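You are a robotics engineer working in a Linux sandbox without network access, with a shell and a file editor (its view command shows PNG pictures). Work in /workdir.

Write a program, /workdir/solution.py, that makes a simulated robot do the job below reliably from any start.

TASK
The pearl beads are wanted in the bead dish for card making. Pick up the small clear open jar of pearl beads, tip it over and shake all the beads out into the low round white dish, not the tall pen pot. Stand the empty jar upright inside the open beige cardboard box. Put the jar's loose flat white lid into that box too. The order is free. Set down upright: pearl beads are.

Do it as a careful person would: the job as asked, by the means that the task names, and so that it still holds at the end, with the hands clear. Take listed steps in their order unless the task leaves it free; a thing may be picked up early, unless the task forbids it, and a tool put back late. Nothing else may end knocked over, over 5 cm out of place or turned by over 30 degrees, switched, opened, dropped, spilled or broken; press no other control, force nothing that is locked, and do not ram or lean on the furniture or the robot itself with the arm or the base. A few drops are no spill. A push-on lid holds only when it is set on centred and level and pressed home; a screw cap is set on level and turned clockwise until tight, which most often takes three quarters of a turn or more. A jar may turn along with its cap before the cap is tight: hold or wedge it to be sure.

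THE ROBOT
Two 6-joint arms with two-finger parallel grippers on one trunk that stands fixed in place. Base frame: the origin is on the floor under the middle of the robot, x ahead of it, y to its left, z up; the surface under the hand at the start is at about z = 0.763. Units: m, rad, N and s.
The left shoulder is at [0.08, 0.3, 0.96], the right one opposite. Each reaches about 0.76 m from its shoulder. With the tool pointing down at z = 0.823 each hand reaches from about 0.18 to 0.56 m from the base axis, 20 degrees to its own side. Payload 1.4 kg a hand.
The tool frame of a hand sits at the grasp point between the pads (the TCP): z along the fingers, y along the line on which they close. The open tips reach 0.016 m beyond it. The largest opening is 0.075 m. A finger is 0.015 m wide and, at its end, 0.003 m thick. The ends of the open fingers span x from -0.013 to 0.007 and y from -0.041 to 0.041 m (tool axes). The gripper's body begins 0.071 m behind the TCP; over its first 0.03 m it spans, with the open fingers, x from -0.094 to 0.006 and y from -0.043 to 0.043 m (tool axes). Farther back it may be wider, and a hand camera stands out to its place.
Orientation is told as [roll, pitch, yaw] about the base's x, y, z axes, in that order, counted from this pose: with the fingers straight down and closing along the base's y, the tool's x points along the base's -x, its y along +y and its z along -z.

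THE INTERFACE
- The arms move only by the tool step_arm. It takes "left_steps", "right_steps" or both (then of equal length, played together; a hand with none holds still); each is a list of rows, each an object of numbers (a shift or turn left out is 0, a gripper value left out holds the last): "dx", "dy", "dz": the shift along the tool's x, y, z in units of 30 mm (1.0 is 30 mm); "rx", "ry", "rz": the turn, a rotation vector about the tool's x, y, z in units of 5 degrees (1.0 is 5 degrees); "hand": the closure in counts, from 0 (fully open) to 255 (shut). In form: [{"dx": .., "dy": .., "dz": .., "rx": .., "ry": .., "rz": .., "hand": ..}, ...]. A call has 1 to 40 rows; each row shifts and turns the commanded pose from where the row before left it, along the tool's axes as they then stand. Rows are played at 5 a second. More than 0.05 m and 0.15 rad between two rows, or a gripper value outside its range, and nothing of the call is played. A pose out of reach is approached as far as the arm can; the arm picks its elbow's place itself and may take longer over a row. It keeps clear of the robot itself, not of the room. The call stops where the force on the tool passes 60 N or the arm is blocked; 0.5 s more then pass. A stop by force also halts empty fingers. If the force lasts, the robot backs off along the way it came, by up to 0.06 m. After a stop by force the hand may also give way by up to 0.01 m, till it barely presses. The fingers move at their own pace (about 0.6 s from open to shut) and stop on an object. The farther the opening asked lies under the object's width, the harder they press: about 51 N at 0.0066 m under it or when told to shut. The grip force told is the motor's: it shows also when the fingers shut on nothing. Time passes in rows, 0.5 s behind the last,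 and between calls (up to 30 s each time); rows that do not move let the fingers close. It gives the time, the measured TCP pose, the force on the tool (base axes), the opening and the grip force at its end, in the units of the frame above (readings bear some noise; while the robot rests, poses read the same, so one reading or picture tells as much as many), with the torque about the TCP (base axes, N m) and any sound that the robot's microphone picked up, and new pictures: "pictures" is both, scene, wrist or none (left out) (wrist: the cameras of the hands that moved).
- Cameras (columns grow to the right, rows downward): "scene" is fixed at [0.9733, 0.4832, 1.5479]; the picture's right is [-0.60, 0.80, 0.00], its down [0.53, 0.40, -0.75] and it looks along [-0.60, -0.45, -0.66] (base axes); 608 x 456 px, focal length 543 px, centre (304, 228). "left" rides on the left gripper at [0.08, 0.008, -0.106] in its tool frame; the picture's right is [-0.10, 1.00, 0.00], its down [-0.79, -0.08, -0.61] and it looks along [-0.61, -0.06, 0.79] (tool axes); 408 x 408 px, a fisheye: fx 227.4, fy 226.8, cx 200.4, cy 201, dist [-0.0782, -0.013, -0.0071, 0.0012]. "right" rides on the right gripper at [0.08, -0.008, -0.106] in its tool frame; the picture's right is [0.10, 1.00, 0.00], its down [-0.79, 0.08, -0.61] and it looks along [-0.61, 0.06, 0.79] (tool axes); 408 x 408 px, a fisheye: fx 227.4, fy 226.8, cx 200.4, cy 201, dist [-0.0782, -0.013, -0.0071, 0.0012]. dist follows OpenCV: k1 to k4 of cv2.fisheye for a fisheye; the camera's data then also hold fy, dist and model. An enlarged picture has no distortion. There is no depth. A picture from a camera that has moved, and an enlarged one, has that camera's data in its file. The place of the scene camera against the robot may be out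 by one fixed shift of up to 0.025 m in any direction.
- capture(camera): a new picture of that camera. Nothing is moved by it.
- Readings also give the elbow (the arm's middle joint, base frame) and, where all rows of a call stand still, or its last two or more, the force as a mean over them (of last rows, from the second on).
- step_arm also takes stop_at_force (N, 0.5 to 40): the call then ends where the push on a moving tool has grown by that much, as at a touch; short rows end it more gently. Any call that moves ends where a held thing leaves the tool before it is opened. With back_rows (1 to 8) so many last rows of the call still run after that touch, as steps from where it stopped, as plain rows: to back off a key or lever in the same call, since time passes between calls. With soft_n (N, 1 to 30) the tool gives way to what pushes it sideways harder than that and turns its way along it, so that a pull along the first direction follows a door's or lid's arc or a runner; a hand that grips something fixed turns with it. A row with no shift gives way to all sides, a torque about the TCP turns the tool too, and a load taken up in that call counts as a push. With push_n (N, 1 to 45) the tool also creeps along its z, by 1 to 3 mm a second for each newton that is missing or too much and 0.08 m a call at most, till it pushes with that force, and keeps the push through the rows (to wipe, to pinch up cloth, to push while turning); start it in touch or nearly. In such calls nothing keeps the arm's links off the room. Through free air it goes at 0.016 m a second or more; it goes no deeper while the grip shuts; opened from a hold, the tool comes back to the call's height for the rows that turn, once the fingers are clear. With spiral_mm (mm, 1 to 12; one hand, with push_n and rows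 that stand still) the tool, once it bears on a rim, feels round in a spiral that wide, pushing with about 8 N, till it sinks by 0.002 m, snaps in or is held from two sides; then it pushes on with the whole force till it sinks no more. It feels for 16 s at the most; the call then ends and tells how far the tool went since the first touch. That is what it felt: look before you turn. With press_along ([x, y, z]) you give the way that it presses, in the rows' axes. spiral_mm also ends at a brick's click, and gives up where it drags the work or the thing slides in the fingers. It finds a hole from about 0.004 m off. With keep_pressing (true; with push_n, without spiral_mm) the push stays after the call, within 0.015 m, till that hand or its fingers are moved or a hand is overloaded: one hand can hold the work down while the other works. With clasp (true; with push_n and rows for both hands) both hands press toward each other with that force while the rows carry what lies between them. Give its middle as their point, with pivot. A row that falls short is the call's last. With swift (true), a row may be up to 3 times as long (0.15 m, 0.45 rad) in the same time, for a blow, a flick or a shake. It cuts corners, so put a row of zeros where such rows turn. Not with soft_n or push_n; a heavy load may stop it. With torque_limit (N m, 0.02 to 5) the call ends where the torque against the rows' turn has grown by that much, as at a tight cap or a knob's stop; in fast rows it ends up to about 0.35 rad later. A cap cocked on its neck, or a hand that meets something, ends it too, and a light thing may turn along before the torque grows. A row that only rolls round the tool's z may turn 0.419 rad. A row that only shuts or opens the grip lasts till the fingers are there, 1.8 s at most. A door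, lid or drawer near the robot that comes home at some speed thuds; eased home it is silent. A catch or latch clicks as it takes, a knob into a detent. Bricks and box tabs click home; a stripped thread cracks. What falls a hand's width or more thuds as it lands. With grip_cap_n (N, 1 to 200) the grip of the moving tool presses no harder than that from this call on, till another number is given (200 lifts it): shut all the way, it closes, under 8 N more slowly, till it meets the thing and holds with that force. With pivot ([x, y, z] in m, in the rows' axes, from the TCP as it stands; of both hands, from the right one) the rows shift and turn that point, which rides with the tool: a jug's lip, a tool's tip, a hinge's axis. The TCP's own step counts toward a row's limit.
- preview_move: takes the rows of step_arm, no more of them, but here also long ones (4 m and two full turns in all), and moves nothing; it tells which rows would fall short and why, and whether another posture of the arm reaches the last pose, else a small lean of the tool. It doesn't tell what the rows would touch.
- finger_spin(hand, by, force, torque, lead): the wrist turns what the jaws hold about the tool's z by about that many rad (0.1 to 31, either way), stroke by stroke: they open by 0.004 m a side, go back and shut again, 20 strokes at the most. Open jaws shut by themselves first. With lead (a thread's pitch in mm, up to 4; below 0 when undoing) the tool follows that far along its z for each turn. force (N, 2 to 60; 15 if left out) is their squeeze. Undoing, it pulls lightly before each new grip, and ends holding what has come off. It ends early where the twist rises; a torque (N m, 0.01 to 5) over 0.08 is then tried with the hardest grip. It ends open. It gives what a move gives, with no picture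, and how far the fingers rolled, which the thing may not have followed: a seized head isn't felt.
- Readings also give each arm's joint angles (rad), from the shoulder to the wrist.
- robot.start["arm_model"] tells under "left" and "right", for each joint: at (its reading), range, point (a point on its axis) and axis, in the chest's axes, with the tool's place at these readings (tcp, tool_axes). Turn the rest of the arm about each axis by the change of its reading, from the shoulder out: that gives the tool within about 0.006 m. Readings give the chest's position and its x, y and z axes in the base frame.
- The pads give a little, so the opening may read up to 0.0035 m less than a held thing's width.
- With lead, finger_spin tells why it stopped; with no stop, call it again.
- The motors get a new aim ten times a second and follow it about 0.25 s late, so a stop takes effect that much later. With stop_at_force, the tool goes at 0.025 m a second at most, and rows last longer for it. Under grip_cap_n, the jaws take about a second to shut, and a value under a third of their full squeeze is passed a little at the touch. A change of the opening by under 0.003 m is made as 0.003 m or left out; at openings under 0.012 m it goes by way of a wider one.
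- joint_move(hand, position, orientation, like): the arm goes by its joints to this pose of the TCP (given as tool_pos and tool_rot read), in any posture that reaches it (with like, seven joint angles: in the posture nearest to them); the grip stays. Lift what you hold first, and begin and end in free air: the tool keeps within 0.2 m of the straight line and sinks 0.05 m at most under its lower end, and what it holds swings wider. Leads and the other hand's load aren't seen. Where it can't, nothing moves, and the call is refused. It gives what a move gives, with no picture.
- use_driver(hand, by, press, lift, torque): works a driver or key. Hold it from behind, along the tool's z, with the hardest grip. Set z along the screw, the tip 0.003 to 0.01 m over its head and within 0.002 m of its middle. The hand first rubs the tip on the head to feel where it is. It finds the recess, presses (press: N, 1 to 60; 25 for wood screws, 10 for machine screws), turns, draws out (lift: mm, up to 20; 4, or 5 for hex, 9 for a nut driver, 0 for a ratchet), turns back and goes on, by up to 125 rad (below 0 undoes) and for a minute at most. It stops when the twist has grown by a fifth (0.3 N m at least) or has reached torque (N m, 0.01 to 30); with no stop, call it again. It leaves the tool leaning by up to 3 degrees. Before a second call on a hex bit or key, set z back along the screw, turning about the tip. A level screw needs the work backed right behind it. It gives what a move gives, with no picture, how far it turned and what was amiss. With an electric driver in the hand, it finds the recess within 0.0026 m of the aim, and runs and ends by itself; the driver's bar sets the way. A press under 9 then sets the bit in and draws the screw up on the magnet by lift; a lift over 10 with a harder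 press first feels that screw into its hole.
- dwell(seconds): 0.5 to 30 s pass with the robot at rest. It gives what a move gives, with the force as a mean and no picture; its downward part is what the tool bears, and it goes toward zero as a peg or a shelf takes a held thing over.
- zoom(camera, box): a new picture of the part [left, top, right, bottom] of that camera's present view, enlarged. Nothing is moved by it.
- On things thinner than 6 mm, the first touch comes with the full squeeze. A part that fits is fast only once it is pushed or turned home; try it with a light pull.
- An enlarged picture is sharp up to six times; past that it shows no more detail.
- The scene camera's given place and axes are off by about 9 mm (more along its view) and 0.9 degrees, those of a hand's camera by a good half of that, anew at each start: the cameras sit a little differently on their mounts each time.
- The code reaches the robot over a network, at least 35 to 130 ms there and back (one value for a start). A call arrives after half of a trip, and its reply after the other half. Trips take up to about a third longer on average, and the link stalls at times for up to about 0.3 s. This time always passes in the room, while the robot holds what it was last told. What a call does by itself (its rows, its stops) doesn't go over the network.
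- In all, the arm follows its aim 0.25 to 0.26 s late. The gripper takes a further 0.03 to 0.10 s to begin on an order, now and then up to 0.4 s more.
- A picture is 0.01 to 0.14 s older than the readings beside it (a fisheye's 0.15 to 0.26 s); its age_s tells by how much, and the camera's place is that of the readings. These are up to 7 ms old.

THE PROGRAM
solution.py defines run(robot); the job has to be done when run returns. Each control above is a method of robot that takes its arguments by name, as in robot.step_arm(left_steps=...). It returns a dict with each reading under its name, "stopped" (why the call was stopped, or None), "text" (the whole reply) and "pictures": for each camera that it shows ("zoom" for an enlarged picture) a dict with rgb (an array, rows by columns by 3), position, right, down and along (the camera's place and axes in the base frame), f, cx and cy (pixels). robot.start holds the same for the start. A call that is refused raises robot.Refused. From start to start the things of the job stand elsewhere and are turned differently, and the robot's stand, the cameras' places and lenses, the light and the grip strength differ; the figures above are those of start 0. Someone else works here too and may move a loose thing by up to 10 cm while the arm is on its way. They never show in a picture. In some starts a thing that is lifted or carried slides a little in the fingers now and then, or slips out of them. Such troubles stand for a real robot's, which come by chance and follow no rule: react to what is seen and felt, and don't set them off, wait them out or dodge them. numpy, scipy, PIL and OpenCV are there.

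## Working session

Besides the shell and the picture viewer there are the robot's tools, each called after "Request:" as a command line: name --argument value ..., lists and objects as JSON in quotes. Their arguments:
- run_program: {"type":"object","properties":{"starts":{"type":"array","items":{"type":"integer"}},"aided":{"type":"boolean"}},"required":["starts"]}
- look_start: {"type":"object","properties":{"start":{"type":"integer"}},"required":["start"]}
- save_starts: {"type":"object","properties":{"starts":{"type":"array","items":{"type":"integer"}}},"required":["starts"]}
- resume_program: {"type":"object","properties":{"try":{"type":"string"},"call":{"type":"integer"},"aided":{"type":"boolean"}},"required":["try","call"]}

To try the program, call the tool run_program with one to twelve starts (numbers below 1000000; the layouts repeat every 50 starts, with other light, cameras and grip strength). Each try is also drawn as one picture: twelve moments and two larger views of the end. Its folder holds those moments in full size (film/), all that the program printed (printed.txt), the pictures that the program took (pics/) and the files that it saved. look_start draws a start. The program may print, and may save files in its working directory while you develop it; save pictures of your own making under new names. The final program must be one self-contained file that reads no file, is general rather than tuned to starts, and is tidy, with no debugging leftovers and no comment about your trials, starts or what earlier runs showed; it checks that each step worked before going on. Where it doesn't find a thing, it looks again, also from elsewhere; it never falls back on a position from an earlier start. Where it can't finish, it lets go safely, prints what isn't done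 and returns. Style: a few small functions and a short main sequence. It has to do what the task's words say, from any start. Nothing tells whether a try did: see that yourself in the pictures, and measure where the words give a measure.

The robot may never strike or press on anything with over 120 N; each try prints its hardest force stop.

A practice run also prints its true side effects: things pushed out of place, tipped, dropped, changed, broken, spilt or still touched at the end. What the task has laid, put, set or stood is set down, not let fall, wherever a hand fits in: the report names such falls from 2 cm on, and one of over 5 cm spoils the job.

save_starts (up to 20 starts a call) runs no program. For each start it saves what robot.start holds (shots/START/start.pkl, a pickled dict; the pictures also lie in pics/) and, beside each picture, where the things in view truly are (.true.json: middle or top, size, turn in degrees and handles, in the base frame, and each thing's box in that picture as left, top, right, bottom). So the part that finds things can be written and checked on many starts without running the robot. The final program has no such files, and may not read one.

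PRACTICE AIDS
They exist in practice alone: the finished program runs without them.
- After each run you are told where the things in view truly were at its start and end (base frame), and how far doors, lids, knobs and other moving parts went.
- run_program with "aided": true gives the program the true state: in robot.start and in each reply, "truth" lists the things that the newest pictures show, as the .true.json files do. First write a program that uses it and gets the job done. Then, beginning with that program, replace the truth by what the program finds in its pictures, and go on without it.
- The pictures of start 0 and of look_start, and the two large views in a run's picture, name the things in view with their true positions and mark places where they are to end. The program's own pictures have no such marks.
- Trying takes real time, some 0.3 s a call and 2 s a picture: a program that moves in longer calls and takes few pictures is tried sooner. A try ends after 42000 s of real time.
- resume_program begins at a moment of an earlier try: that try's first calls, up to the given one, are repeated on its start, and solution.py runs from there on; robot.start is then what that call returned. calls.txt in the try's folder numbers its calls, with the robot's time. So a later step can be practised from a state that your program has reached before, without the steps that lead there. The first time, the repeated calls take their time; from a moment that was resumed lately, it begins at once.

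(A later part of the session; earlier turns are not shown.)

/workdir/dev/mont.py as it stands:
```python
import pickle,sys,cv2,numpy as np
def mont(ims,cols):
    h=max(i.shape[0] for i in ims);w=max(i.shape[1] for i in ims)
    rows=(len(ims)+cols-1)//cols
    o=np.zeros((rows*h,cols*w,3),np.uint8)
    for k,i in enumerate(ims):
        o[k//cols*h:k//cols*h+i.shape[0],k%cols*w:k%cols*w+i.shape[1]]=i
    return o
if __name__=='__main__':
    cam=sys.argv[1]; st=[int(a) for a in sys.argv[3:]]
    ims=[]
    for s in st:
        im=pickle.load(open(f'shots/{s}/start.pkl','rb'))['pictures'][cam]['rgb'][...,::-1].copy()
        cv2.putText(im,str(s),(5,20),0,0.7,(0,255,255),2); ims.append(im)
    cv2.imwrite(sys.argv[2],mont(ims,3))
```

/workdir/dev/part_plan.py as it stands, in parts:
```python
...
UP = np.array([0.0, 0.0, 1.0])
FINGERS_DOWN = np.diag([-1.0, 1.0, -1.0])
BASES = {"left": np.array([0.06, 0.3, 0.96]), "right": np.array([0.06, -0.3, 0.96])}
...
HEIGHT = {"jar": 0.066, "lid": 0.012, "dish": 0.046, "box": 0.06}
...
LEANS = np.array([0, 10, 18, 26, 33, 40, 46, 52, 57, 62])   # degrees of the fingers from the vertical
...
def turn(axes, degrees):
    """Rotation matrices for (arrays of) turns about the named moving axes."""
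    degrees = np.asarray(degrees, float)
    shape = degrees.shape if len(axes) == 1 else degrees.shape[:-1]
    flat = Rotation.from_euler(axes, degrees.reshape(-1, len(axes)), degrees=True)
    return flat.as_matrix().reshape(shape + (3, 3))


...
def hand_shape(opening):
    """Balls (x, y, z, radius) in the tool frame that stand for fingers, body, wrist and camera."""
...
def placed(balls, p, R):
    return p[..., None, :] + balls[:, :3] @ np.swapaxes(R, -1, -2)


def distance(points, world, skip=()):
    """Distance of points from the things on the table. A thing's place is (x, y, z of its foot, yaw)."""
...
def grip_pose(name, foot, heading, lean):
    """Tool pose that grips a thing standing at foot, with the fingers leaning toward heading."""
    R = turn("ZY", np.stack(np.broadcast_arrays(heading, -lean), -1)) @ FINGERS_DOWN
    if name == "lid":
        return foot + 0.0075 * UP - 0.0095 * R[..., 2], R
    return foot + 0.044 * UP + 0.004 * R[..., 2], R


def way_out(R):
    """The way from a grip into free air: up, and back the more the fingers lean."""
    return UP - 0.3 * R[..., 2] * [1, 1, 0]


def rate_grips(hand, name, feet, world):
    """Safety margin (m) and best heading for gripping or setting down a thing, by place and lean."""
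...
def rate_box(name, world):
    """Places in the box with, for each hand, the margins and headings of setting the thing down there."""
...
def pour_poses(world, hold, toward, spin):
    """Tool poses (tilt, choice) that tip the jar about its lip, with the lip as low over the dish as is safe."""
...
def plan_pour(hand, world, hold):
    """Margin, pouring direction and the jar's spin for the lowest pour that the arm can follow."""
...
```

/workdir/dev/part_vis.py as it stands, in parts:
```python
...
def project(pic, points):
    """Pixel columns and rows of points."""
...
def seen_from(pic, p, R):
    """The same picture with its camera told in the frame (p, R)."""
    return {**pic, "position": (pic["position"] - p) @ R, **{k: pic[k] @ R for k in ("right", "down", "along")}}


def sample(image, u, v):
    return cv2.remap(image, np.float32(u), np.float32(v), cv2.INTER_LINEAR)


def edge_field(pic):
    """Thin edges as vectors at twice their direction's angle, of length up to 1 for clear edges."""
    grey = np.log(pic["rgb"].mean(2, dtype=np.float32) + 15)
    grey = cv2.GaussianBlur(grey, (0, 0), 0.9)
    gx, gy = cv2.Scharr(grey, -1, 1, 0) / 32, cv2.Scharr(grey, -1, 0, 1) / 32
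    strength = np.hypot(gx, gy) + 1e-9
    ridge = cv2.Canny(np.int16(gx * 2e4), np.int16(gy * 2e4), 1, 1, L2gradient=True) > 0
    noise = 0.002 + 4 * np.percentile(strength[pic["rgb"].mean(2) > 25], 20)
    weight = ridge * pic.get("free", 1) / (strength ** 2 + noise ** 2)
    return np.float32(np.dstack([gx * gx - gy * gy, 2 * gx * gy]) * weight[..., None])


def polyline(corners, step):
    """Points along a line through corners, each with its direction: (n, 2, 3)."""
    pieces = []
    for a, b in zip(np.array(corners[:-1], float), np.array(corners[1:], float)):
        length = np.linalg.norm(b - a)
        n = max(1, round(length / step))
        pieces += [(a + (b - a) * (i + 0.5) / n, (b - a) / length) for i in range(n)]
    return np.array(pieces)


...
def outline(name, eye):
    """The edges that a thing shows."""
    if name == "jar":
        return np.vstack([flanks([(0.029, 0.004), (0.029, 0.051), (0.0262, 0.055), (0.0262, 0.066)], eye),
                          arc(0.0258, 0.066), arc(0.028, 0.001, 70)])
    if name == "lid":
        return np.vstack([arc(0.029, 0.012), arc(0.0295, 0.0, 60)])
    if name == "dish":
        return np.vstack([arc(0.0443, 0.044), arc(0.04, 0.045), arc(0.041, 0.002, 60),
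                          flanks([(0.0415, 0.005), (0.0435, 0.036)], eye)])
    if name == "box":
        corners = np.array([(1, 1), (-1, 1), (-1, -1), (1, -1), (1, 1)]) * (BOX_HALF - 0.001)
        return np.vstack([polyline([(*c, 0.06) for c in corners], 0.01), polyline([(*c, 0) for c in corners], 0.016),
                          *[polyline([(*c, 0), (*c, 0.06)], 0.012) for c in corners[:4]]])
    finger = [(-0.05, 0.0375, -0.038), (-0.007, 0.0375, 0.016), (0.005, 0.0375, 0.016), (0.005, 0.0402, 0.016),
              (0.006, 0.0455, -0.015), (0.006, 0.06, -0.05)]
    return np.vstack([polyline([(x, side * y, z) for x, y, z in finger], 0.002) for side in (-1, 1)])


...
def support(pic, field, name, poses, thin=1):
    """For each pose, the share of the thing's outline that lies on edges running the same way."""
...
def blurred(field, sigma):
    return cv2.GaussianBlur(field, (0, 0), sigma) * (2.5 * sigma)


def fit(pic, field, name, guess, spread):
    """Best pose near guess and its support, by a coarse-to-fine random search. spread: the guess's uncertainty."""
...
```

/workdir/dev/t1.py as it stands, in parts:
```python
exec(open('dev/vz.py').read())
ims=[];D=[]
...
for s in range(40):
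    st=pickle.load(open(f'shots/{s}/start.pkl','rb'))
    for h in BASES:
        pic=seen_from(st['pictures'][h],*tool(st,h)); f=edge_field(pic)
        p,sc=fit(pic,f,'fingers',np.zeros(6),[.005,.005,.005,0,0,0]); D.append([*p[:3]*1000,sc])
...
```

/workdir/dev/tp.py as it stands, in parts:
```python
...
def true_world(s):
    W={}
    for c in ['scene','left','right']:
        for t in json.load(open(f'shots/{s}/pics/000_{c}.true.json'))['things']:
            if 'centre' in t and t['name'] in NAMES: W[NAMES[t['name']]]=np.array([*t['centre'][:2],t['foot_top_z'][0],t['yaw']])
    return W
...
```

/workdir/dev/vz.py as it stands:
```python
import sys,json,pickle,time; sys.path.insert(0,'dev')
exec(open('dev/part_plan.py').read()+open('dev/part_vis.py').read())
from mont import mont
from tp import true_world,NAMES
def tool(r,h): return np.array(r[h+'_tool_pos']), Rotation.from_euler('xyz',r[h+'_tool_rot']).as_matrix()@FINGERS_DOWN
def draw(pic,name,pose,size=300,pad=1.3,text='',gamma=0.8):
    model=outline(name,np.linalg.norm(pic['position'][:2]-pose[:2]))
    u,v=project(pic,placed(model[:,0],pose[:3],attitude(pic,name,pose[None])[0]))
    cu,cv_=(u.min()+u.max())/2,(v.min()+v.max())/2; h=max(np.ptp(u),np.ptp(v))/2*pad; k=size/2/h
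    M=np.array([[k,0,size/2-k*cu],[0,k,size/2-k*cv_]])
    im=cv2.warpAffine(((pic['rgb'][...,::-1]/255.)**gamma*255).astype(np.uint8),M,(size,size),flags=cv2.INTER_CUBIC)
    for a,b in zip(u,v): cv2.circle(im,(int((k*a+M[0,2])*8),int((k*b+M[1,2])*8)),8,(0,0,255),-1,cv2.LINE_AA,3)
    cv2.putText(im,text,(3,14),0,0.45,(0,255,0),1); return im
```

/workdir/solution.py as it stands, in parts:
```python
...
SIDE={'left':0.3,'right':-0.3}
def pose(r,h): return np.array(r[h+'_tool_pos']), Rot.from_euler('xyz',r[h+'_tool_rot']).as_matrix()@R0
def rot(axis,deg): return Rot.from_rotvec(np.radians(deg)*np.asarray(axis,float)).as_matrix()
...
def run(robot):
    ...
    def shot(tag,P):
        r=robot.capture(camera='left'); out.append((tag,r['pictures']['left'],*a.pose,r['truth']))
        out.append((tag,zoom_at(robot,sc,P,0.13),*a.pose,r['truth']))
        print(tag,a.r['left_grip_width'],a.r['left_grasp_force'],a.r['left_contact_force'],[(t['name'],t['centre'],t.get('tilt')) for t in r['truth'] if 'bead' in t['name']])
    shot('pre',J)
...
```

View /workdir/dev/out/a.png

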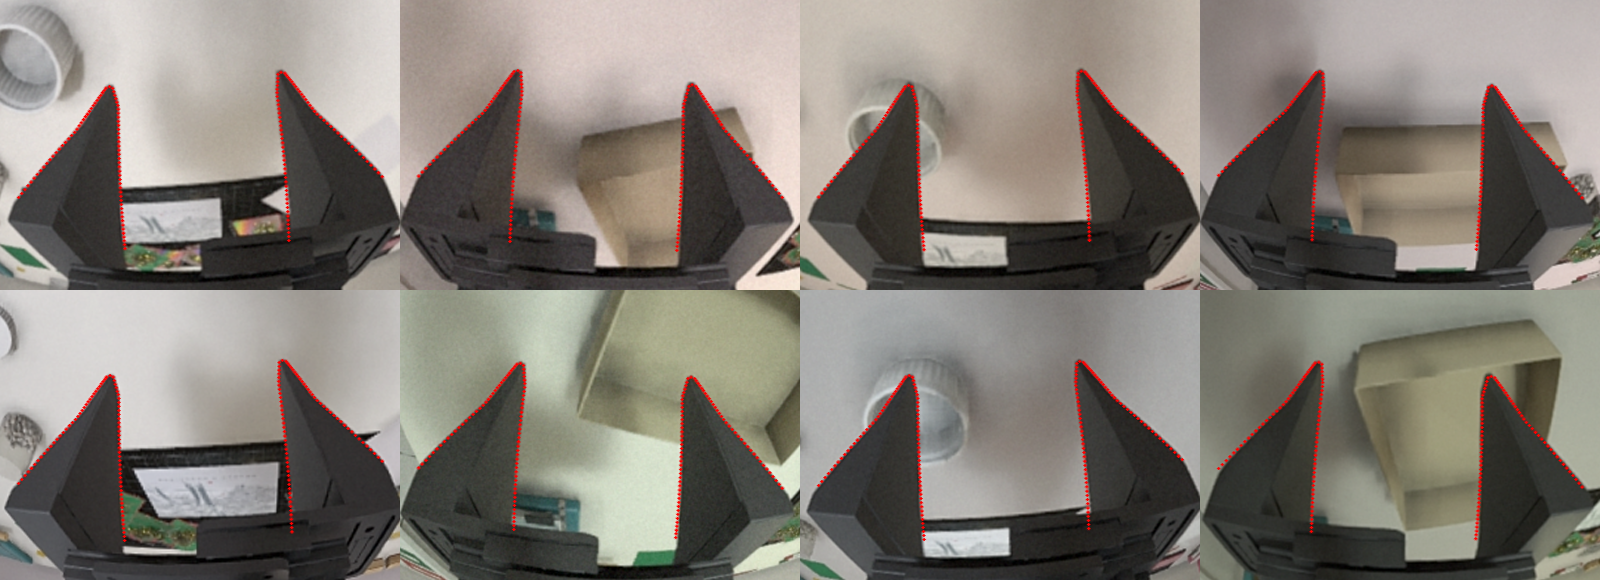

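```bash
cd /workdir; python - <<'E'
s=open('dev/part_vis.py').read()
a=s.index('def edge_field'); b=s.index('def polyline')
s=s[:a]+'''def edge_field(pic):
    """Thin edges as vectors at twice their direction's angle, of length up to 1 for clear edges."""
    grey = cv2.GaussianBlur(pic["rgb"].mean(2, dtype=np.float32), (0, 0), 0.9)
    gx, gy = cv2.Scharr(grey, -1, 1, 0) / 32, cv2.Scharr(grey, -1, 0, 1) / 32
    ridge = cv2.Canny(np.int16(gx * 100), np.int16(gy * 100), 1, 1, L2gradient=True) > 0
    gx, gy = gx / (grey + 40), gy / (grey + 40)
    strength = np.hypot(gx, gy)
    noise = 0.002 + 4 * np.percentile(strength[grey > 25], 20)
    weight = ridge * pic.get("free", 1) / (strength ** 2 + noise ** 2)
    return np.float32(np.dstack([gx * gx - gy * gy, 2 * gx * gy]) * weight[..., None])


'''+s[b:]
open('dev/part_vis.py','w').write(s)
E
cat > dev/t2.py <<'E'
exec(open('dev/vz.py').read())
from scipy.optimize import minimize
np.set_printoptions(precision=4,suppress=True)
data=[]
for s in range(40):
    st=pickle.load(open(f'shots/{s}/start.pkl','rb'))
    for h in BASES:
        pic=seen_from(st['pictures'][h],*tool(st,h)); f=edge_field(pic)
        p,sc=fit(pic,f,'fingers',np.zeros(6),[.005,.005,.005,0,0,0]); data.append([pic,blurred(f,1.2),p,sc,f])
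P=np.array([d[2] for d in data]); print(P.mean(0),np.mean([d[3] for d in data]))
old=outline
x0=np.array([0.0375,0.0375,0.016,0.0402,0.0455,-0.015,0.06])
def mk(x):
    finger=[(-0.05,x[0],-0.038),(-0.007,x[1],x[2]),(0.005,x[1],x[2]),(0.005,x[3],x[2]),(0.006,x[4],x[5]),(0.006,x[6],-0.05)]
    n=[34,6,1,16,19]; o=[]
    for side in (-1,1):
        c=[(a,side*b,c) for a,b,c in finger]
        for i in range(5): o.append(polyline(c[i:i+2],np.linalg.norm(np.subtract(c[i],c[i+1]))/n[i]))
    return np.vstack(o)
for it in range(3):
    m=np.mean([d[2] for d in data],0)
    def cost(x):
        global outline
        M=mk(x/1000); outline=lambda n,e:M
        return -np.mean([support(d[0],d[1],'fingers',(d[2]-m)[None])[0] for d in data])
    r=minimize(cost,x0*1000,method='Powell',options=dict(xtol=0.02,ftol=1e-3)); x0=r.x/1000; cost(r.x); print(x0,r.fun)
    for d in data: d[2],d[3]=fit(d[0],d[4],'fingers',np.zeros(6),[.005,.005,.005,0,0,0])
    P=np.array([d[2] for d in data]); print(P.mean(0),P.std(0),np.mean([d[3] for d in data]))
E
python dev/t2.py
```

```text
[ 0.0021  0.001  -0.0023  0.      0.      0.    ] 0.8033352797077017
[ 0.0404  0.0382  0.0165  0.0413  0.0455 -0.0108  0.0618] -0.566259948174622
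[-0.0009  0.001   0.0024  0.      0.      0.    ] [0.0048 0.004  0.0054 0.     0.     0.    ] 0.8315893082275047
[ 0.0404  0.0383  0.0166  0.0413  0.0454 -0.0107  0.0617] -0.5681065324465259
[-0.0009  0.001   0.0025  0.      0.      0.    ] [0.0048 0.004  0.0054 0.     0.     0.    ] 0.8327423394525317
[ 0.0403  0.0383  0.0166  0.0413  0.0454 -0.0107  0.0617] -0.5686383688651784
[-0.001   0.001   0.0025  0.      0.      0.    ] [0.0048 0.004  0.0054 0.     0.     0.    ] 0.8334679281248561
```

```bash
cd /workdir; python - <<'E'
s=open('dev/part_vis.py').read()
a=s.index('    finger = [(-0.05'); b=s.index('    return np.vstack([polyline([(x, side * y, z)')
s=s[:a]+'''    finger = [(-0.05, 0.039, -0.038), (-0.007, 0.0379, 0.0163), (0.005, 0.0379, 0.0163), (0.005, 0.0408, 0.0163),
              (0.006, 0.0455, -0.012), (0.006, 0.061, -0.05)]
'''+s[b:]
s+='''

def patch_colour(pic, points, radius):
    """Mean colour and roughness of the picture around points."""
    rgb = np.float32(pic["rgb"]) + 5
    sigma = radius * pic["f"] / np.linalg.norm(points.mean(0) - pic["position"])
    grey = np.log(rgb.mean(2))
    rough = abs(cv2.GaussianBlur(grey, (0, 0), 0.08 * sigma + 0.3) - cv2.GaussianBlur(grey, (0, 0), 0.3 * sigma + 0.6))
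    u, v = project(pic, points[:, None])
    return [sample(cv2.GaussianBlur(layer, (0, 0), sigma), u, v)[:, 0] for layer in (rgb, rough)]


def candidates(pic, field, name, table, count=5):
    """The likeliest poses of a thing anywhere on the table in front of the robot."""
    step = 0.01 if name == "box" else 0.005
    feet = np.array([(x, y, table) for x in np.arange(0.2, 0.85, step) for y in np.arange(-0.62, 0.55, step)])
    colour, rough = patch_colour(pic, feet + (0.05 if name == "box" else 0.015) * UP, 0.012)
    lit = colour.mean(1) > 0.6 * np.percentile(colour.mean(1), 90)
    tint = np.log(colour[:, 0] / (colour[:, 2] + 1e-3) + 1e-3)
    tint -= np.median(tint[lit])
    poses = np.pad(feet, ((0, 0), (0, 3)))
    if name == "box":
        poses = np.vstack([poses[(tint > 0.1) & (rough < 0.04)] + [0, 0, 0, yaw, 0, 0] for yaw in range(0, 180, 6)])
    else:
        poses = poses[(abs(tint) < 0.2) & (colour.mean(1) > 20)]
    soft = blurred(field, max(1.0, 0.45 * step * pic["f"] / np.linalg.norm(pic["position"] - feet.mean(0))))
    scores = np.concatenate([support(pic, soft, name, part, 2) for part in np.array_split(poses, len(poses) // 8000 + 1)])
    found = []
    while len(found) < count and scores.max() > 0:
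        found.append(poses[scores.argmax()])
        scores[np.linalg.norm(poses[:, :2] - found[-1][:2], axis=1) < 0.025] = 0
    return found
'''
open('dev/part_vis.py','w').write(s)
E
cat > dev/t3.py <<'E'
exec(open('dev/vz.py').read())
ims={n:[] for n in HEIGHT}
for s in range(40):
    st=pickle.load(open(f'shots/{s}/start.pkl','rb')); W=true_world(s); pic=st['pictures']['scene']; f=edge_field(pic); o=f'{s:2d}'; t0=time.time()
    for n in HEIGHT:
        C=[fit(pic,f,n,c,[.004,.004,.004,3*(n=='box'),0,0]) for c in candidates(pic,f,n,0.76,4)]
        good=[np.linalg.norm(p[:2]-W[n][:2])<0.06 for p,_ in C]
        k=np.argmax([c[1] for c in C])
        o+=f' | {n} {good.index(True) if any(good) else "-"} '+'%.2f/%.2f'%(max([c[1] for c,g in zip(C,good) if g],default=0),max([c[1] for c,g in zip(C,good) if not g],default=0))+(' ' if good[k] else '!')
        ims[n].append(draw(pic,n,C[k][0],180,1.4,f'{s} {C[k][1]:.2f}'))
    print(o,'%.1f'%(time.time()-t0))
for n in ims: cv2.imwrite(f'dev/out/{n}.png',mont(ims[n],10))
E
python dev/t3.py
```

```text
 0 | jar 0 0.65/0.43  | lid 0 0.86/0.54  | dish 0 0.82/0.31  | box 0 0.67/0.33  4.0
 1 | jar 0 0.68/0.50  | lid 0 0.90/0.58  | dish 0 0.68/0.45  | box 0 0.62/0.35  3.9
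 2 | jar 0 0.69/0.43  | lid 0 0.77/0.71  | dish 0 0.80/0.32  | box 0 0.68/0.39  3.7
 3 | jar 0 0.72/0.44  | lid 0 0.89/0.62  | dish 0 0.83/0.54  | box 0 0.67/0.00  4.0
 4 | jar 0 0.71/0.35  | lid 0 0.90/0.52  | dish 0 0.81/0.43  | box 0 0.77/0.33  4.0
 5 | jar 0 0.70/0.47  | lid 0 0.88/0.60  | dish 0 0.75/0.34  | box 0 0.70/0.36  4.2
 6 | jar 0 0.73/0.44  | lid 0 0.77/0.78! | dish 0 0.66/0.40  | box 0 0.84/0.00  4.0
 7 | jar - 0.00/0.42! | lid 0 0.74/0.54  | dish 0 0.79/0.40  | box 0 0.42/0.27  3.7
 8 | jar 0 0.66/0.45  | lid 0 0.88/0.56  | dish 0 0.80/0.38  | box 0 0.72/0.00  4.0
 9 | jar 0 0.72/0.37  | lid 0 0.61/0.52  | dish 0 0.67/0.31  | box 0 0.81/0.00  4.0
10 | jar 0 0.70/0.43  | lid 1 0.72/0.72  | dish 0 0.74/0.33  | box 0 0.78/0.52  3.8
11 | jar 0 0.66/0.47  | lid 0 0.87/0.48  | dish 0 0.82/0.27  | box 0 0.74/0.00  4.5
12 | jar 0 0.67/0.42  | lid 0 0.77/0.47  | dish 0 0.80/0.31  | box 0 0.71/0.30  4.8
13 | jar 0 0.64/0.46  | lid 0 0.90/0.66  | dish 0 0.83/0.41  | box 0 0.84/0.00  4.6
14 | jar 0 0.63/0.43  | lid 0 0.87/0.64  | dish 0 0.75/0.73  | box 0 0.74/0.61  4.4
15 | jar 0 0.69/0.47  | lid 0 0.88/0.64  | dish 0 0.71/0.35  | box 0 0.63/0.35  4.5
16 | jar 0 0.71/0.46  | lid 0 0.66/0.60  | dish 0 0.79/0.37  | box 0 0.80/0.00  4.3
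17 | jar 0 0.58/0.52  | lid 0 0.94/0.68  | dish 0 0.84/0.48  | box 0 0.83/0.49  4.3
18 | jar 0 0.72/0.48  | lid 0 0.81/0.51  | dish 0 0.44/0.31  | box 0 0.67/0.00  4.3
19 | jar 0 0.62/0.45  | lid 0 0.89/0.66  | dish 0 0.76/0.42  | box 0 0.68/0.00  4.6
20 | jar 0 0.67/0.52  | lid 0 0.84/0.64  | dish 0 0.78/0.40  | box 0 0.60/0.00  4.1
21 | jar 0 0.74/0.35  | lid 0 0.69/0.53  | dish 0 0.79/0.38  | box 0 0.75/0.00  4.3
22 | jar 0 0.64/0.40  | lid 0 0.70/0.51  | dish 0 0.68/0.48  | box 0 0.71/0.45  4.8
23 | jar 0 0.73/0.46  | lid 0 0.88/0.52  | dish 0 0.81/0.37  | box 0 0.65/0.38  4.2
24 | jar 0 0.74/0.41  | lid 0 0.69/0.61  | dish 0 0.80/0.36  | box 0 0.72/0.34  4.6
25 | jar 0 0.76/0.43  | lid 0 0.70/0.53  | dish 0 0.68/0.36  | box 0 0.74/0.44  4.4
26 | jar 0 0.60/0.33  | lid 0 0.55/0.61! | dish 0 0.56/0.34  | box 0 0.79/0.40  4.4
27 | jar 0 0.63/0.47  | lid 0 0.90/0.60  | dish 0 0.81/0.43  | box 0 0.79/0.00  5.0
28 | jar 0 0.62/0.50  | lid 0 0.84/0.61  | dish 0 0.83/0.37  | box 0 0.63/0.00  4.4
29 | jar 0 0.60/0.41  | lid 0 0.88/0.53  | dish 0 0.82/0.44  | box 0 0.67/0.00  4.7
30 | jar 0 0.59/0.37  | lid 0 0.90/0.65  | dish 0 0.71/0.39  | box 0 0.67/0.39  4.4
31 | jar 0 0.69/0.48  | lid 0 0.92/0.64  | dish 0 0.74/0.37  | box 0 0.62/0.33  4.2
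32 | jar 0 0.64/0.42  | lid 0 0.82/0.54  | dish 0 0.80/0.36  | box 0 0.73/0.00  4.3
33 | jar 0 0.58/0.30  | lid 1 0.67/0.67  | dish 0 0.67/0.32  | box 0 0.43/0.31  4.1
34 | jar 0 0.49/0.34  | lid 0 0.67/0.66  | dish 0 0.73/0.29  | box 0 0.69/0.00  4.2
35 | jar 0 0.69/0.38  | lid 1 0.65/0.71! | dish 0 0.78/0.35  | box 0 0.56/0.32  4.4
36 | jar 0 0.65/0.42  | lid 0 0.86/0.60  | dish 0 0.79/0.39  | box 0 0.70/0.34  4.3
37 | jar 0 0.73/0.36  | lid 0 0.66/0.56  | dish 0 0.79/0.34  | box 0 0.83/0.00  4.1
38 | jar 0 0.62/0.49  | lid 0 0.94/0.62  | dish 0 0.82/0.48  | box 0 0.70/0.35  4.1
39 | jar 0 0.67/0.54  | lid 0 0.73/0.63  | dish 0 0.80/0.45  | box 0 0.68/0.00  4.0
```

```bash
cd /workdir; cat > dev/part_ctl.py <<'E'


# ---------------------------------------------------------------- the robot
class Trouble(Exception):
    """A step did not work."""


class Arm:
    """One arm, with its camera and what it holds."""

    def __init__(self, robot, hand):
        self.robot, self.hand, self.reading = robot, hand, robot.start
        self.held = self.hold = None
        self.camera_error = np.zeros(3)

    def read(self, key):
        return self.reading[f"{self.hand}_{key}"]

    def pose(self):
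        return np.array(self.read("tool_pos")), Rotation.from_euler("xyz", self.read("tool_rot")).as_matrix() @ FINGERS_DOWN

    def play(self, rows, **options):
        """Plays rows; false if they ended at a touch that was asked for."""
        for i in range(0, len(rows), 40):
            self.reading = self.robot.step_arm(**{f"{self.hand}_steps": rows[i:i + 40]}, **options)
            if self.held and self.read("grip_width") < 0.045:
                lost, self.held = self.held, None
                raise Trouble(f"the {lost} slipped out of the fingers")
            if self.reading["stopped"]:
                if "stop_at_force" in options:
                    return False
                raise Trouble(f"the {self.hand} arm stopped: {self.reading['stopped']}")
        return True

    def follow(self, poses, **options):
        (p, R), rows = self.pose(), []
        for next_p, next_R in poses:
            step = [*((next_p - p) @ R / 0.03), *Rotation.from_matrix(R.T @ next_R).as_rotvec(degrees=True) / 5]
            rows.append(dict(zip(("dx", "dy", "dz", "rx", "ry", "rz"), map(float, step))))
            p, R = next_p, next_R
        return self.play(rows, **options)

    def go(self, p, R, step=0.03, within=0.01, **options):
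        """Moves in a line, gently at both ends, and makes up for what the soft joints fall short."""
        for _ in range(4):
            here, axes = self.pose()
            first, last = (Rotation.from_matrix(M @ FINGERS_DOWN).as_euler("xyz") for M in (axes, R))
            n = int(1.57 * max(np.linalg.norm(p - here) / step, abs(last - first).sum() / 0.14)) + 1
            shares = 0.5 - 0.5 * np.cos(np.pi * np.arange(1, n + 1) / n)
            path = [(here + s * (p - here), Rotation.from_euler("xyz", first + s * (last - first)).as_matrix() @ FINGERS_DOWN)
                    for s in shares]
            if not self.follow(path, **options):
                return False
            if np.linalg.norm(self.pose()[0] - p) < within:
                break
        return True

    def fingers(self, closure):
        self.play([{"hand": closure}] * 2)

    def picture(self):
        """The hand's view, from where its camera truly sits, with the hand itself blanked out."""
        pic, (p, R) = self.robot.capture(camera=self.hand)["pictures"][self.hand], self.pose()
        pic["position"] = pic["position"] - R @ self.camera_error
        balls, free = hand_shape(self.read("grip_width")), np.ones(pic["rgb"].shape[:2], np.uint8)
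        pixels = np.int32(np.stack(project(pic, placed(balls, p, R)), -1))
        front = balls[:, 2] > -0.1
        for part in (front & (balls[:, 1] > 0.025), front & (balls[:, 1] < -0.025), front & (balls[:, 2] < -0.07)):
            cv2.fillConvexPoly(free, cv2.convexHull(pixels[part]), 0)
        return {**pic, "free": cv2.erode(free, np.ones((7, 7), np.uint8))}

    def calibrate(self):
        """Finds how the camera sits on its mount, by the open fingers."""
        pic = seen_from(self.robot.capture(camera=self.hand)["pictures"][self.hand], *self.pose())
        found, share = fit(pic, edge_field(pic), "fingers", np.zeros(6), [0.005, 0.005, 0.005, 0, 0, 0])
        self.camera_error = found[:3]
        return share > 0.55


def park(arm, wide=False):
    """Takes a hand up and out of the way."""
    p, R = arm.pose()
    if p[2] < 0.89:
        arm.go(p + (0.89 - p[2]) * way_out(R), R)
    heading = np.sign(BASES[arm.hand][1]) * (75 if wide else 35)
    arm.go(BASES[arm.hand] + turn("Z", heading) @ [0.24, 0, 0.02], turn("Z", heading) @ FINGERS_DOWN, 0.045, 0.03)


# ---------------------------------------------------------------- finding things
def close_up(robot, pic, name, guess):
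    """Fits a thing in an enlarged part of the scene picture."""
    u, v = project(pic, guess[:3] + HEIGHT[name] / 2 * UP)
    half = max(38, (0.17 if name == "box" else 0.075) * pic["f"] / np.linalg.norm(guess[:3] - pic["position"]))
    rows, columns = pic["rgb"].shape[:2]
    box = np.clip([u - half, v - half, u + half, v + half], 0, [columns, rows] * 2)
    zoom = robot.zoom(camera="scene", box=[int(b) for b in box])["pictures"]["zoom"]
    return fit(zoom, edge_field(zoom), name, guess, [0.008, 0.008, 0.012, 3 * (name == "box"), 0, 0])


def survey(robot, names):
    """Places of things as the scene camera tells them."""
    pic, found = robot.capture(camera="scene")["pictures"]["scene"], {}
    field = edge_field(pic)
    for name in names:
        options = [fit(pic, field, name, c, [0.004, 0.004, 0.004, 3 * (name == "box"), 0, 0]) for c in candidates(pic, field, name, TABLE_GUESS)]
        options = [(c, s) for c, s in options if distance(c[:3] + 0.005 * UP, found) > 0.015]
        for guess, _ in sorted(options, key=lambda o: -o[1])[:3]:
            pose, share = close_up(robot, pic, name, guess)
            if share > 0.35:
                ray = pose[:3] - pic["position"]
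                found[name] = np.r_[pic["position"] + ray * (TABLE_GUESS - pic["position"][2]) / ray[2], pose[3]]
                break
    return found


def sight(arm, name, place, doubt):
    """The place of a thing that should stand within about doubt of place, by the hand's camera."""
    pic, tcp = arm.picture(), arm.pose()[0]
    spread = [doubt, doubt, min(doubt, 0.01), 4 * (name == "box"), 3, 3]
    pose, share = fit(pic, edge_field(pic), name, np.r_[place, 0, 0], spread)
    if share < 0.25:
        raise Trouble(f"the {name} is not where it was")
    return np.r_[tcp + (pose[:3] - tcp) @ turn("XY", pose[4:]), pose[3]]


def check_hold(arm):
    """Measures how the held thing sits in the fingers."""
    (p, R), (grip_p, grip_R) = arm.pose(), arm.hold
    frame = R @ grip_R.T
    pic = seen_from(arm.picture(), p - frame @ grip_p, frame)
    pose, share = fit(pic, edge_field(pic), arm.held, np.zeros(6), [0.005, 0.001, 0.005, 0, 0.7, 5])
    if share > 0.25:
        tilt = turn("XY", pose[4:])
        arm.hold = (grip_p - pose[:3]) @ tilt, tilt.T @ grip_R


# ---------------------------------------------------------------- handling
def pick(arm, world, name, heading, lean):
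    for rise, doubt in ((0.11, 0.02), (0.05, 0.008), (0.0, 0.004)):
        p, R = grip_pose(name, world[name][:3], heading, lean)
        arm.go(p + rise * way_out(R), R, 0.03 if rise > 0.1 else 0.012, 0.01 if rise > 0.1 else 0.003)
        shift = sight(arm, name, world[name], doubt) - world[name]
        for place in world.values():
            place[:3] += shift[:3]
    p, R = grip_pose(name, world[name][:3], heading, lean)
    if np.linalg.norm(p - arm.pose()[0]) > 0.003:
        arm.go(p, R, 0.008, 0.002)
    frame, (p, R) = turn("Z", heading), arm.pose()
    arm.fingers(255)
    if not 0.05 < arm.read("grip_width") < 0.063:
        raise Trouble(f"the fingers missed the {name}")
    arm.held, arm.hold = name, ((p - world[name][:3]) @ frame * [1, 0, 1], frame.T @ R)
    check_hold(arm)
    arm.go(p + 0.03 * way_out(R), R, 0.008)
    arm.go(p + 0.10 * way_out(R), R, 0.015)


def holding_pose(arm, foot, heading):
    frame = turn("Z", heading)
    return foot[:3] + frame @ arm.hold[0], frame @ arm.hold[1]


def set_down(arm, world, spot, heading, boxed):
    name = arm.held
    p, R = holding_pose(arm, spot, heading)
    arm.go(p + 0.10 * way_out(R), R)
    check_hold(arm)
    if boxed:
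        box = sight(arm, "box", world["box"], 0.015)
        spot = box[:3] + turn("Z", box[3] - world["box"][3]) @ (spot - world["box"][:3])
        world["box"] = box
    p, R = holding_pose(arm, spot, heading)
    arm.go(p + 0.07 * way_out(R), R, 0.015, 0.003)
    arm.go(p + 0.012 * way_out(R), R, 0.012, 0.003)
    arm.go(p - 0.004 * UP, R, 0.005, stop_at_force=8)
    arm.held = None
    arm.fingers(0)
    p, R = arm.pose()
    arm.go(p + 0.04 * way_out(R), R, 0.008)
    arm.go(p + 0.11 * way_out(R), R, 0.015)
    world[name] = sight(arm, name, np.r_[spot, 0], 0.006)


def pour(arm, world):
    _, toward, spin = plan_pour(arm.hand, world, arm.hold)
    p, R, _ = pour_poses(world, arm.hold, toward, spin)
    arm.go(p[0, 0] + 0.045 * UP, R[0, 0], 0.02)
    check_hold(arm)
    world["dish"] = sight(arm, "dish", world["dish"], 0.015)
    done = 0
    for tilt, rows in ((70, 1), (90, 2), (100, 2), (110, 3), (120, 3), (130, 2)):
        p, R, _ = pour_poses(world, arm.hold, toward, spin)
        path = list(zip(p[:, 0], R[:, 0]))
        if done == 0:
            arm.go(*path[0], 0.015)
        last = tilt // 5
        for i in range(done + 1, last + 1) if rows > 1 else ():
            arm.go(*path[i], 0.01)
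        if rows == 1:
            arm.follow(path[done + 1:last + 1])
            arm.go(*path[last], 0.01, 0.004)
            check_hold(arm)
            world["dish"] = sight(arm, "dish", world["dish"], 0.005)
        done = last
        arm.picture()
    p, R = path[-1]
    arm.follow([(p + 0.008 * UP, R), (p, R)] * 4)
    arm.picture()
    arm.follow(path[-2:11:-1])
    arm.picture()
    arm.follow(path[11::-1])
    arm.go(path[0][0] + 0.03 * UP, path[0][1])


def best_move(name, world):
    """Hand, lean, heading at the thing, place in the box and heading there."""
    spots, rated = rate_box(name, world)
    options = []
    for hand, (put, put_heading) in rated.items():
        take, take_heading = rate_grips(hand, name, [world[name]], world)
        margin = np.minimum(take, put) - 2e-5 * LEANS
        i, j = np.unravel_index(margin.argmax(), margin.shape)
        options.append((margin[i, j], hand, LEANS[j], take_heading[0, j], spots[i], put_heading[i, j]))
    return max(options, key=lambda o: o[0])


TABLE_GUESS = 0.76


def run(robot):
    arms = {hand: Arm(robot, hand) for hand in BASES}
    for arm in arms.values():
        arm.calibrate()
        park(arm)
    world = survey(robot, ["box", "dish", "jar", "lid"])
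    relay = world["lid"].copy()
    margin, hand, lean, heading, spot, put_heading = best_move("lid", world)
    print("lid", margin, hand, lean, heading, spot, put_heading)
    before = world["box"].copy()
    pick(arms[hand], world, "lid", heading, lean)
    relay = world["lid"].copy()
    spot = spot + (world["box"] - before)[:3]
    set_down(arms[hand], world, spot, put_heading, True)
    park(arms[hand])
    m, h = rate_grips("left", "jar", [world["jar"]], world)
    pick(arms["left"], world, "jar", h[0, -2], 57)
    pour(arms["left"], world)
    m, h = rate_grips("left", "jar", [relay], world)
    set_down(arms["left"], world, relay[:3], h[0, -2], False)
    park(arms["left"])
    survey(robot, ["jar"])
    margin, hand, lean, heading, spot, put_heading = best_move("jar", world)
    print("jar", margin, hand, lean, heading, spot, put_heading)
    pick(arms[hand], world, "jar", heading, lean)
    set_down(arms[hand], world, spot, put_heading, True)
    park(arms[hand])
E
cat > dev/hooks.py <<'E'


# ================= development hooks
import pickle, traceback, time
LOG = []
STATE = dict(truth={}, reading=None, n=0, call=0)
_NAMES = {'pearl beads jar': 'jar', 'bead dish': 'dish', 'jar lid': 'lid', 'card box': 'box'}
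np.set_printoptions(precision=3, suppress=True, linewidth=200)
class _Spy:
    def __init__(s, r): s._r = r; s.start = r.start; s.Refused = r.Refused; s._note(r.start)
    def _note(s, r):
        if 'left_tool_pos' in r: STATE['reading'] = {k: v for k, v in r.items() if k not in ('pictures', 'text', 'truth')}
        for t in r.get('truth', []):
            if t['name'] in _NAMES and 'centre' in t:
                n = _NAMES[t['name']]; old = STATE['truth'].get(n); STATE['truth'][n] = t
                if old and np.linalg.norm(np.subtract(old['centre'], t['centre'])) > 0.004 and not any(a.held == n for a in ARMS):
                    print(f'   [truth] {n} moved', old['centre'], '->', t['centre'], 'tilt', t.get('tilt'))
    def __getattr__(s, k):
        f = getattr(s._r, k)
        def g(*a, **kw):
            r = f(*a, **kw); STATE['call'] += 1; s._note(r)
            if r.get('stopped'): print('   [stopped]', STATE['call'], r['stopped'])
            extra = {a: b for a, b in r.items() if 'sound' in a or 'heard' in a}
            if extra: print('   [sound]', STATE['call'], extra)
            if 'pictures' in r and r['pictures'] and k in ('capture', 'zoom'):
                for p in r['pictures'].values(): p['id'] = STATE['call']; LOG.append(dict(kind='pic', pic=dict(p), id=STATE['call'], reading=STATE['reading'], truth=dict(STATE['truth'])))
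            return r
        return g
ARMS = []
_init = Arm.__init__
def _init2(s, *a): _init(s, *a); ARMS.append(s)
Arm.__init__ = _init2
_fit = fit
def fit(pic, field, name, guess, spread, *a, **k):
    import sys
    pose, share = _fit(pic, field, name, guess, spread, *a, **k)
    who = sys._getframe(1).f_code.co_name
    LOG.append(dict(kind='fit', who=who, id=pic.get('id'), cam={k: v for k, v in pic.items() if k not in ('rgb', 'free')}, free=np.packbits(pic['free']) if 'free' in pic else None,
                    name=name, guess=np.array(guess), spread=spread, pose=pose, share=share, truth=dict(STATE['truth']), reading=STATE['reading']))
    if who not in QUIET: print(f"  #{STATE['call']} {who} {name} {share:.2f} d={(pose - guess)[:3] * 1000} yaw/tilt {np.round(pose[3:], 1)}")
    return pose, share
QUIET = ('survey', '<listcomp>', '<genexpr>')
_sight = sight
def sight(arm, name, *a, **k):
    r = _sight(arm, name, *a, **k); t = STATE['truth'].get(name)
    if t and r is not None: print('      vs truth', np.round((r[:3] - [*t['centre'][:2], t['foot_top_z'][0]]) * 1000), 'tcp over', np.round((arm.pose()[0] - r[:3]) * 1000))
    return r
_fingers = Arm.fingers
def _fingers2(s, c, *a, **k):
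    _fingers(s, c, *a, **k); print(f"  #{STATE['call']} t={s.reading['time_s']} fingers {s.hand} {c} w={s.read('grip_width')} F={s.read('contact_force')}")
Arm.fingers = _fingers2
_run = run
def run(robot):
    try: _run(_Spy(robot))
    except Exception: traceback.print_exc(file=__import__('sys').stdout)
    for e in LOG:
        if e['kind'] == 'pic': e['pic']['rgb'] = cv2.imencode('.png', e['pic']['rgb'])[1]
    pickle.dump(LOG, open('log.pkl', 'wb'))
    print('-' * 5, 'end'); 
E
cat > dev/build.sh <<'E'
cd /workdir; cat dev/part_plan.py dev/part_vis.py dev/part_ctl.py > dev/clean.py; cat dev/clean.py dev/hooks.py > solution.py; python -c "import ast;ast.parse(open('solution.py').read())"
E
sh dev/build.sh
```

```text
(no output)
```

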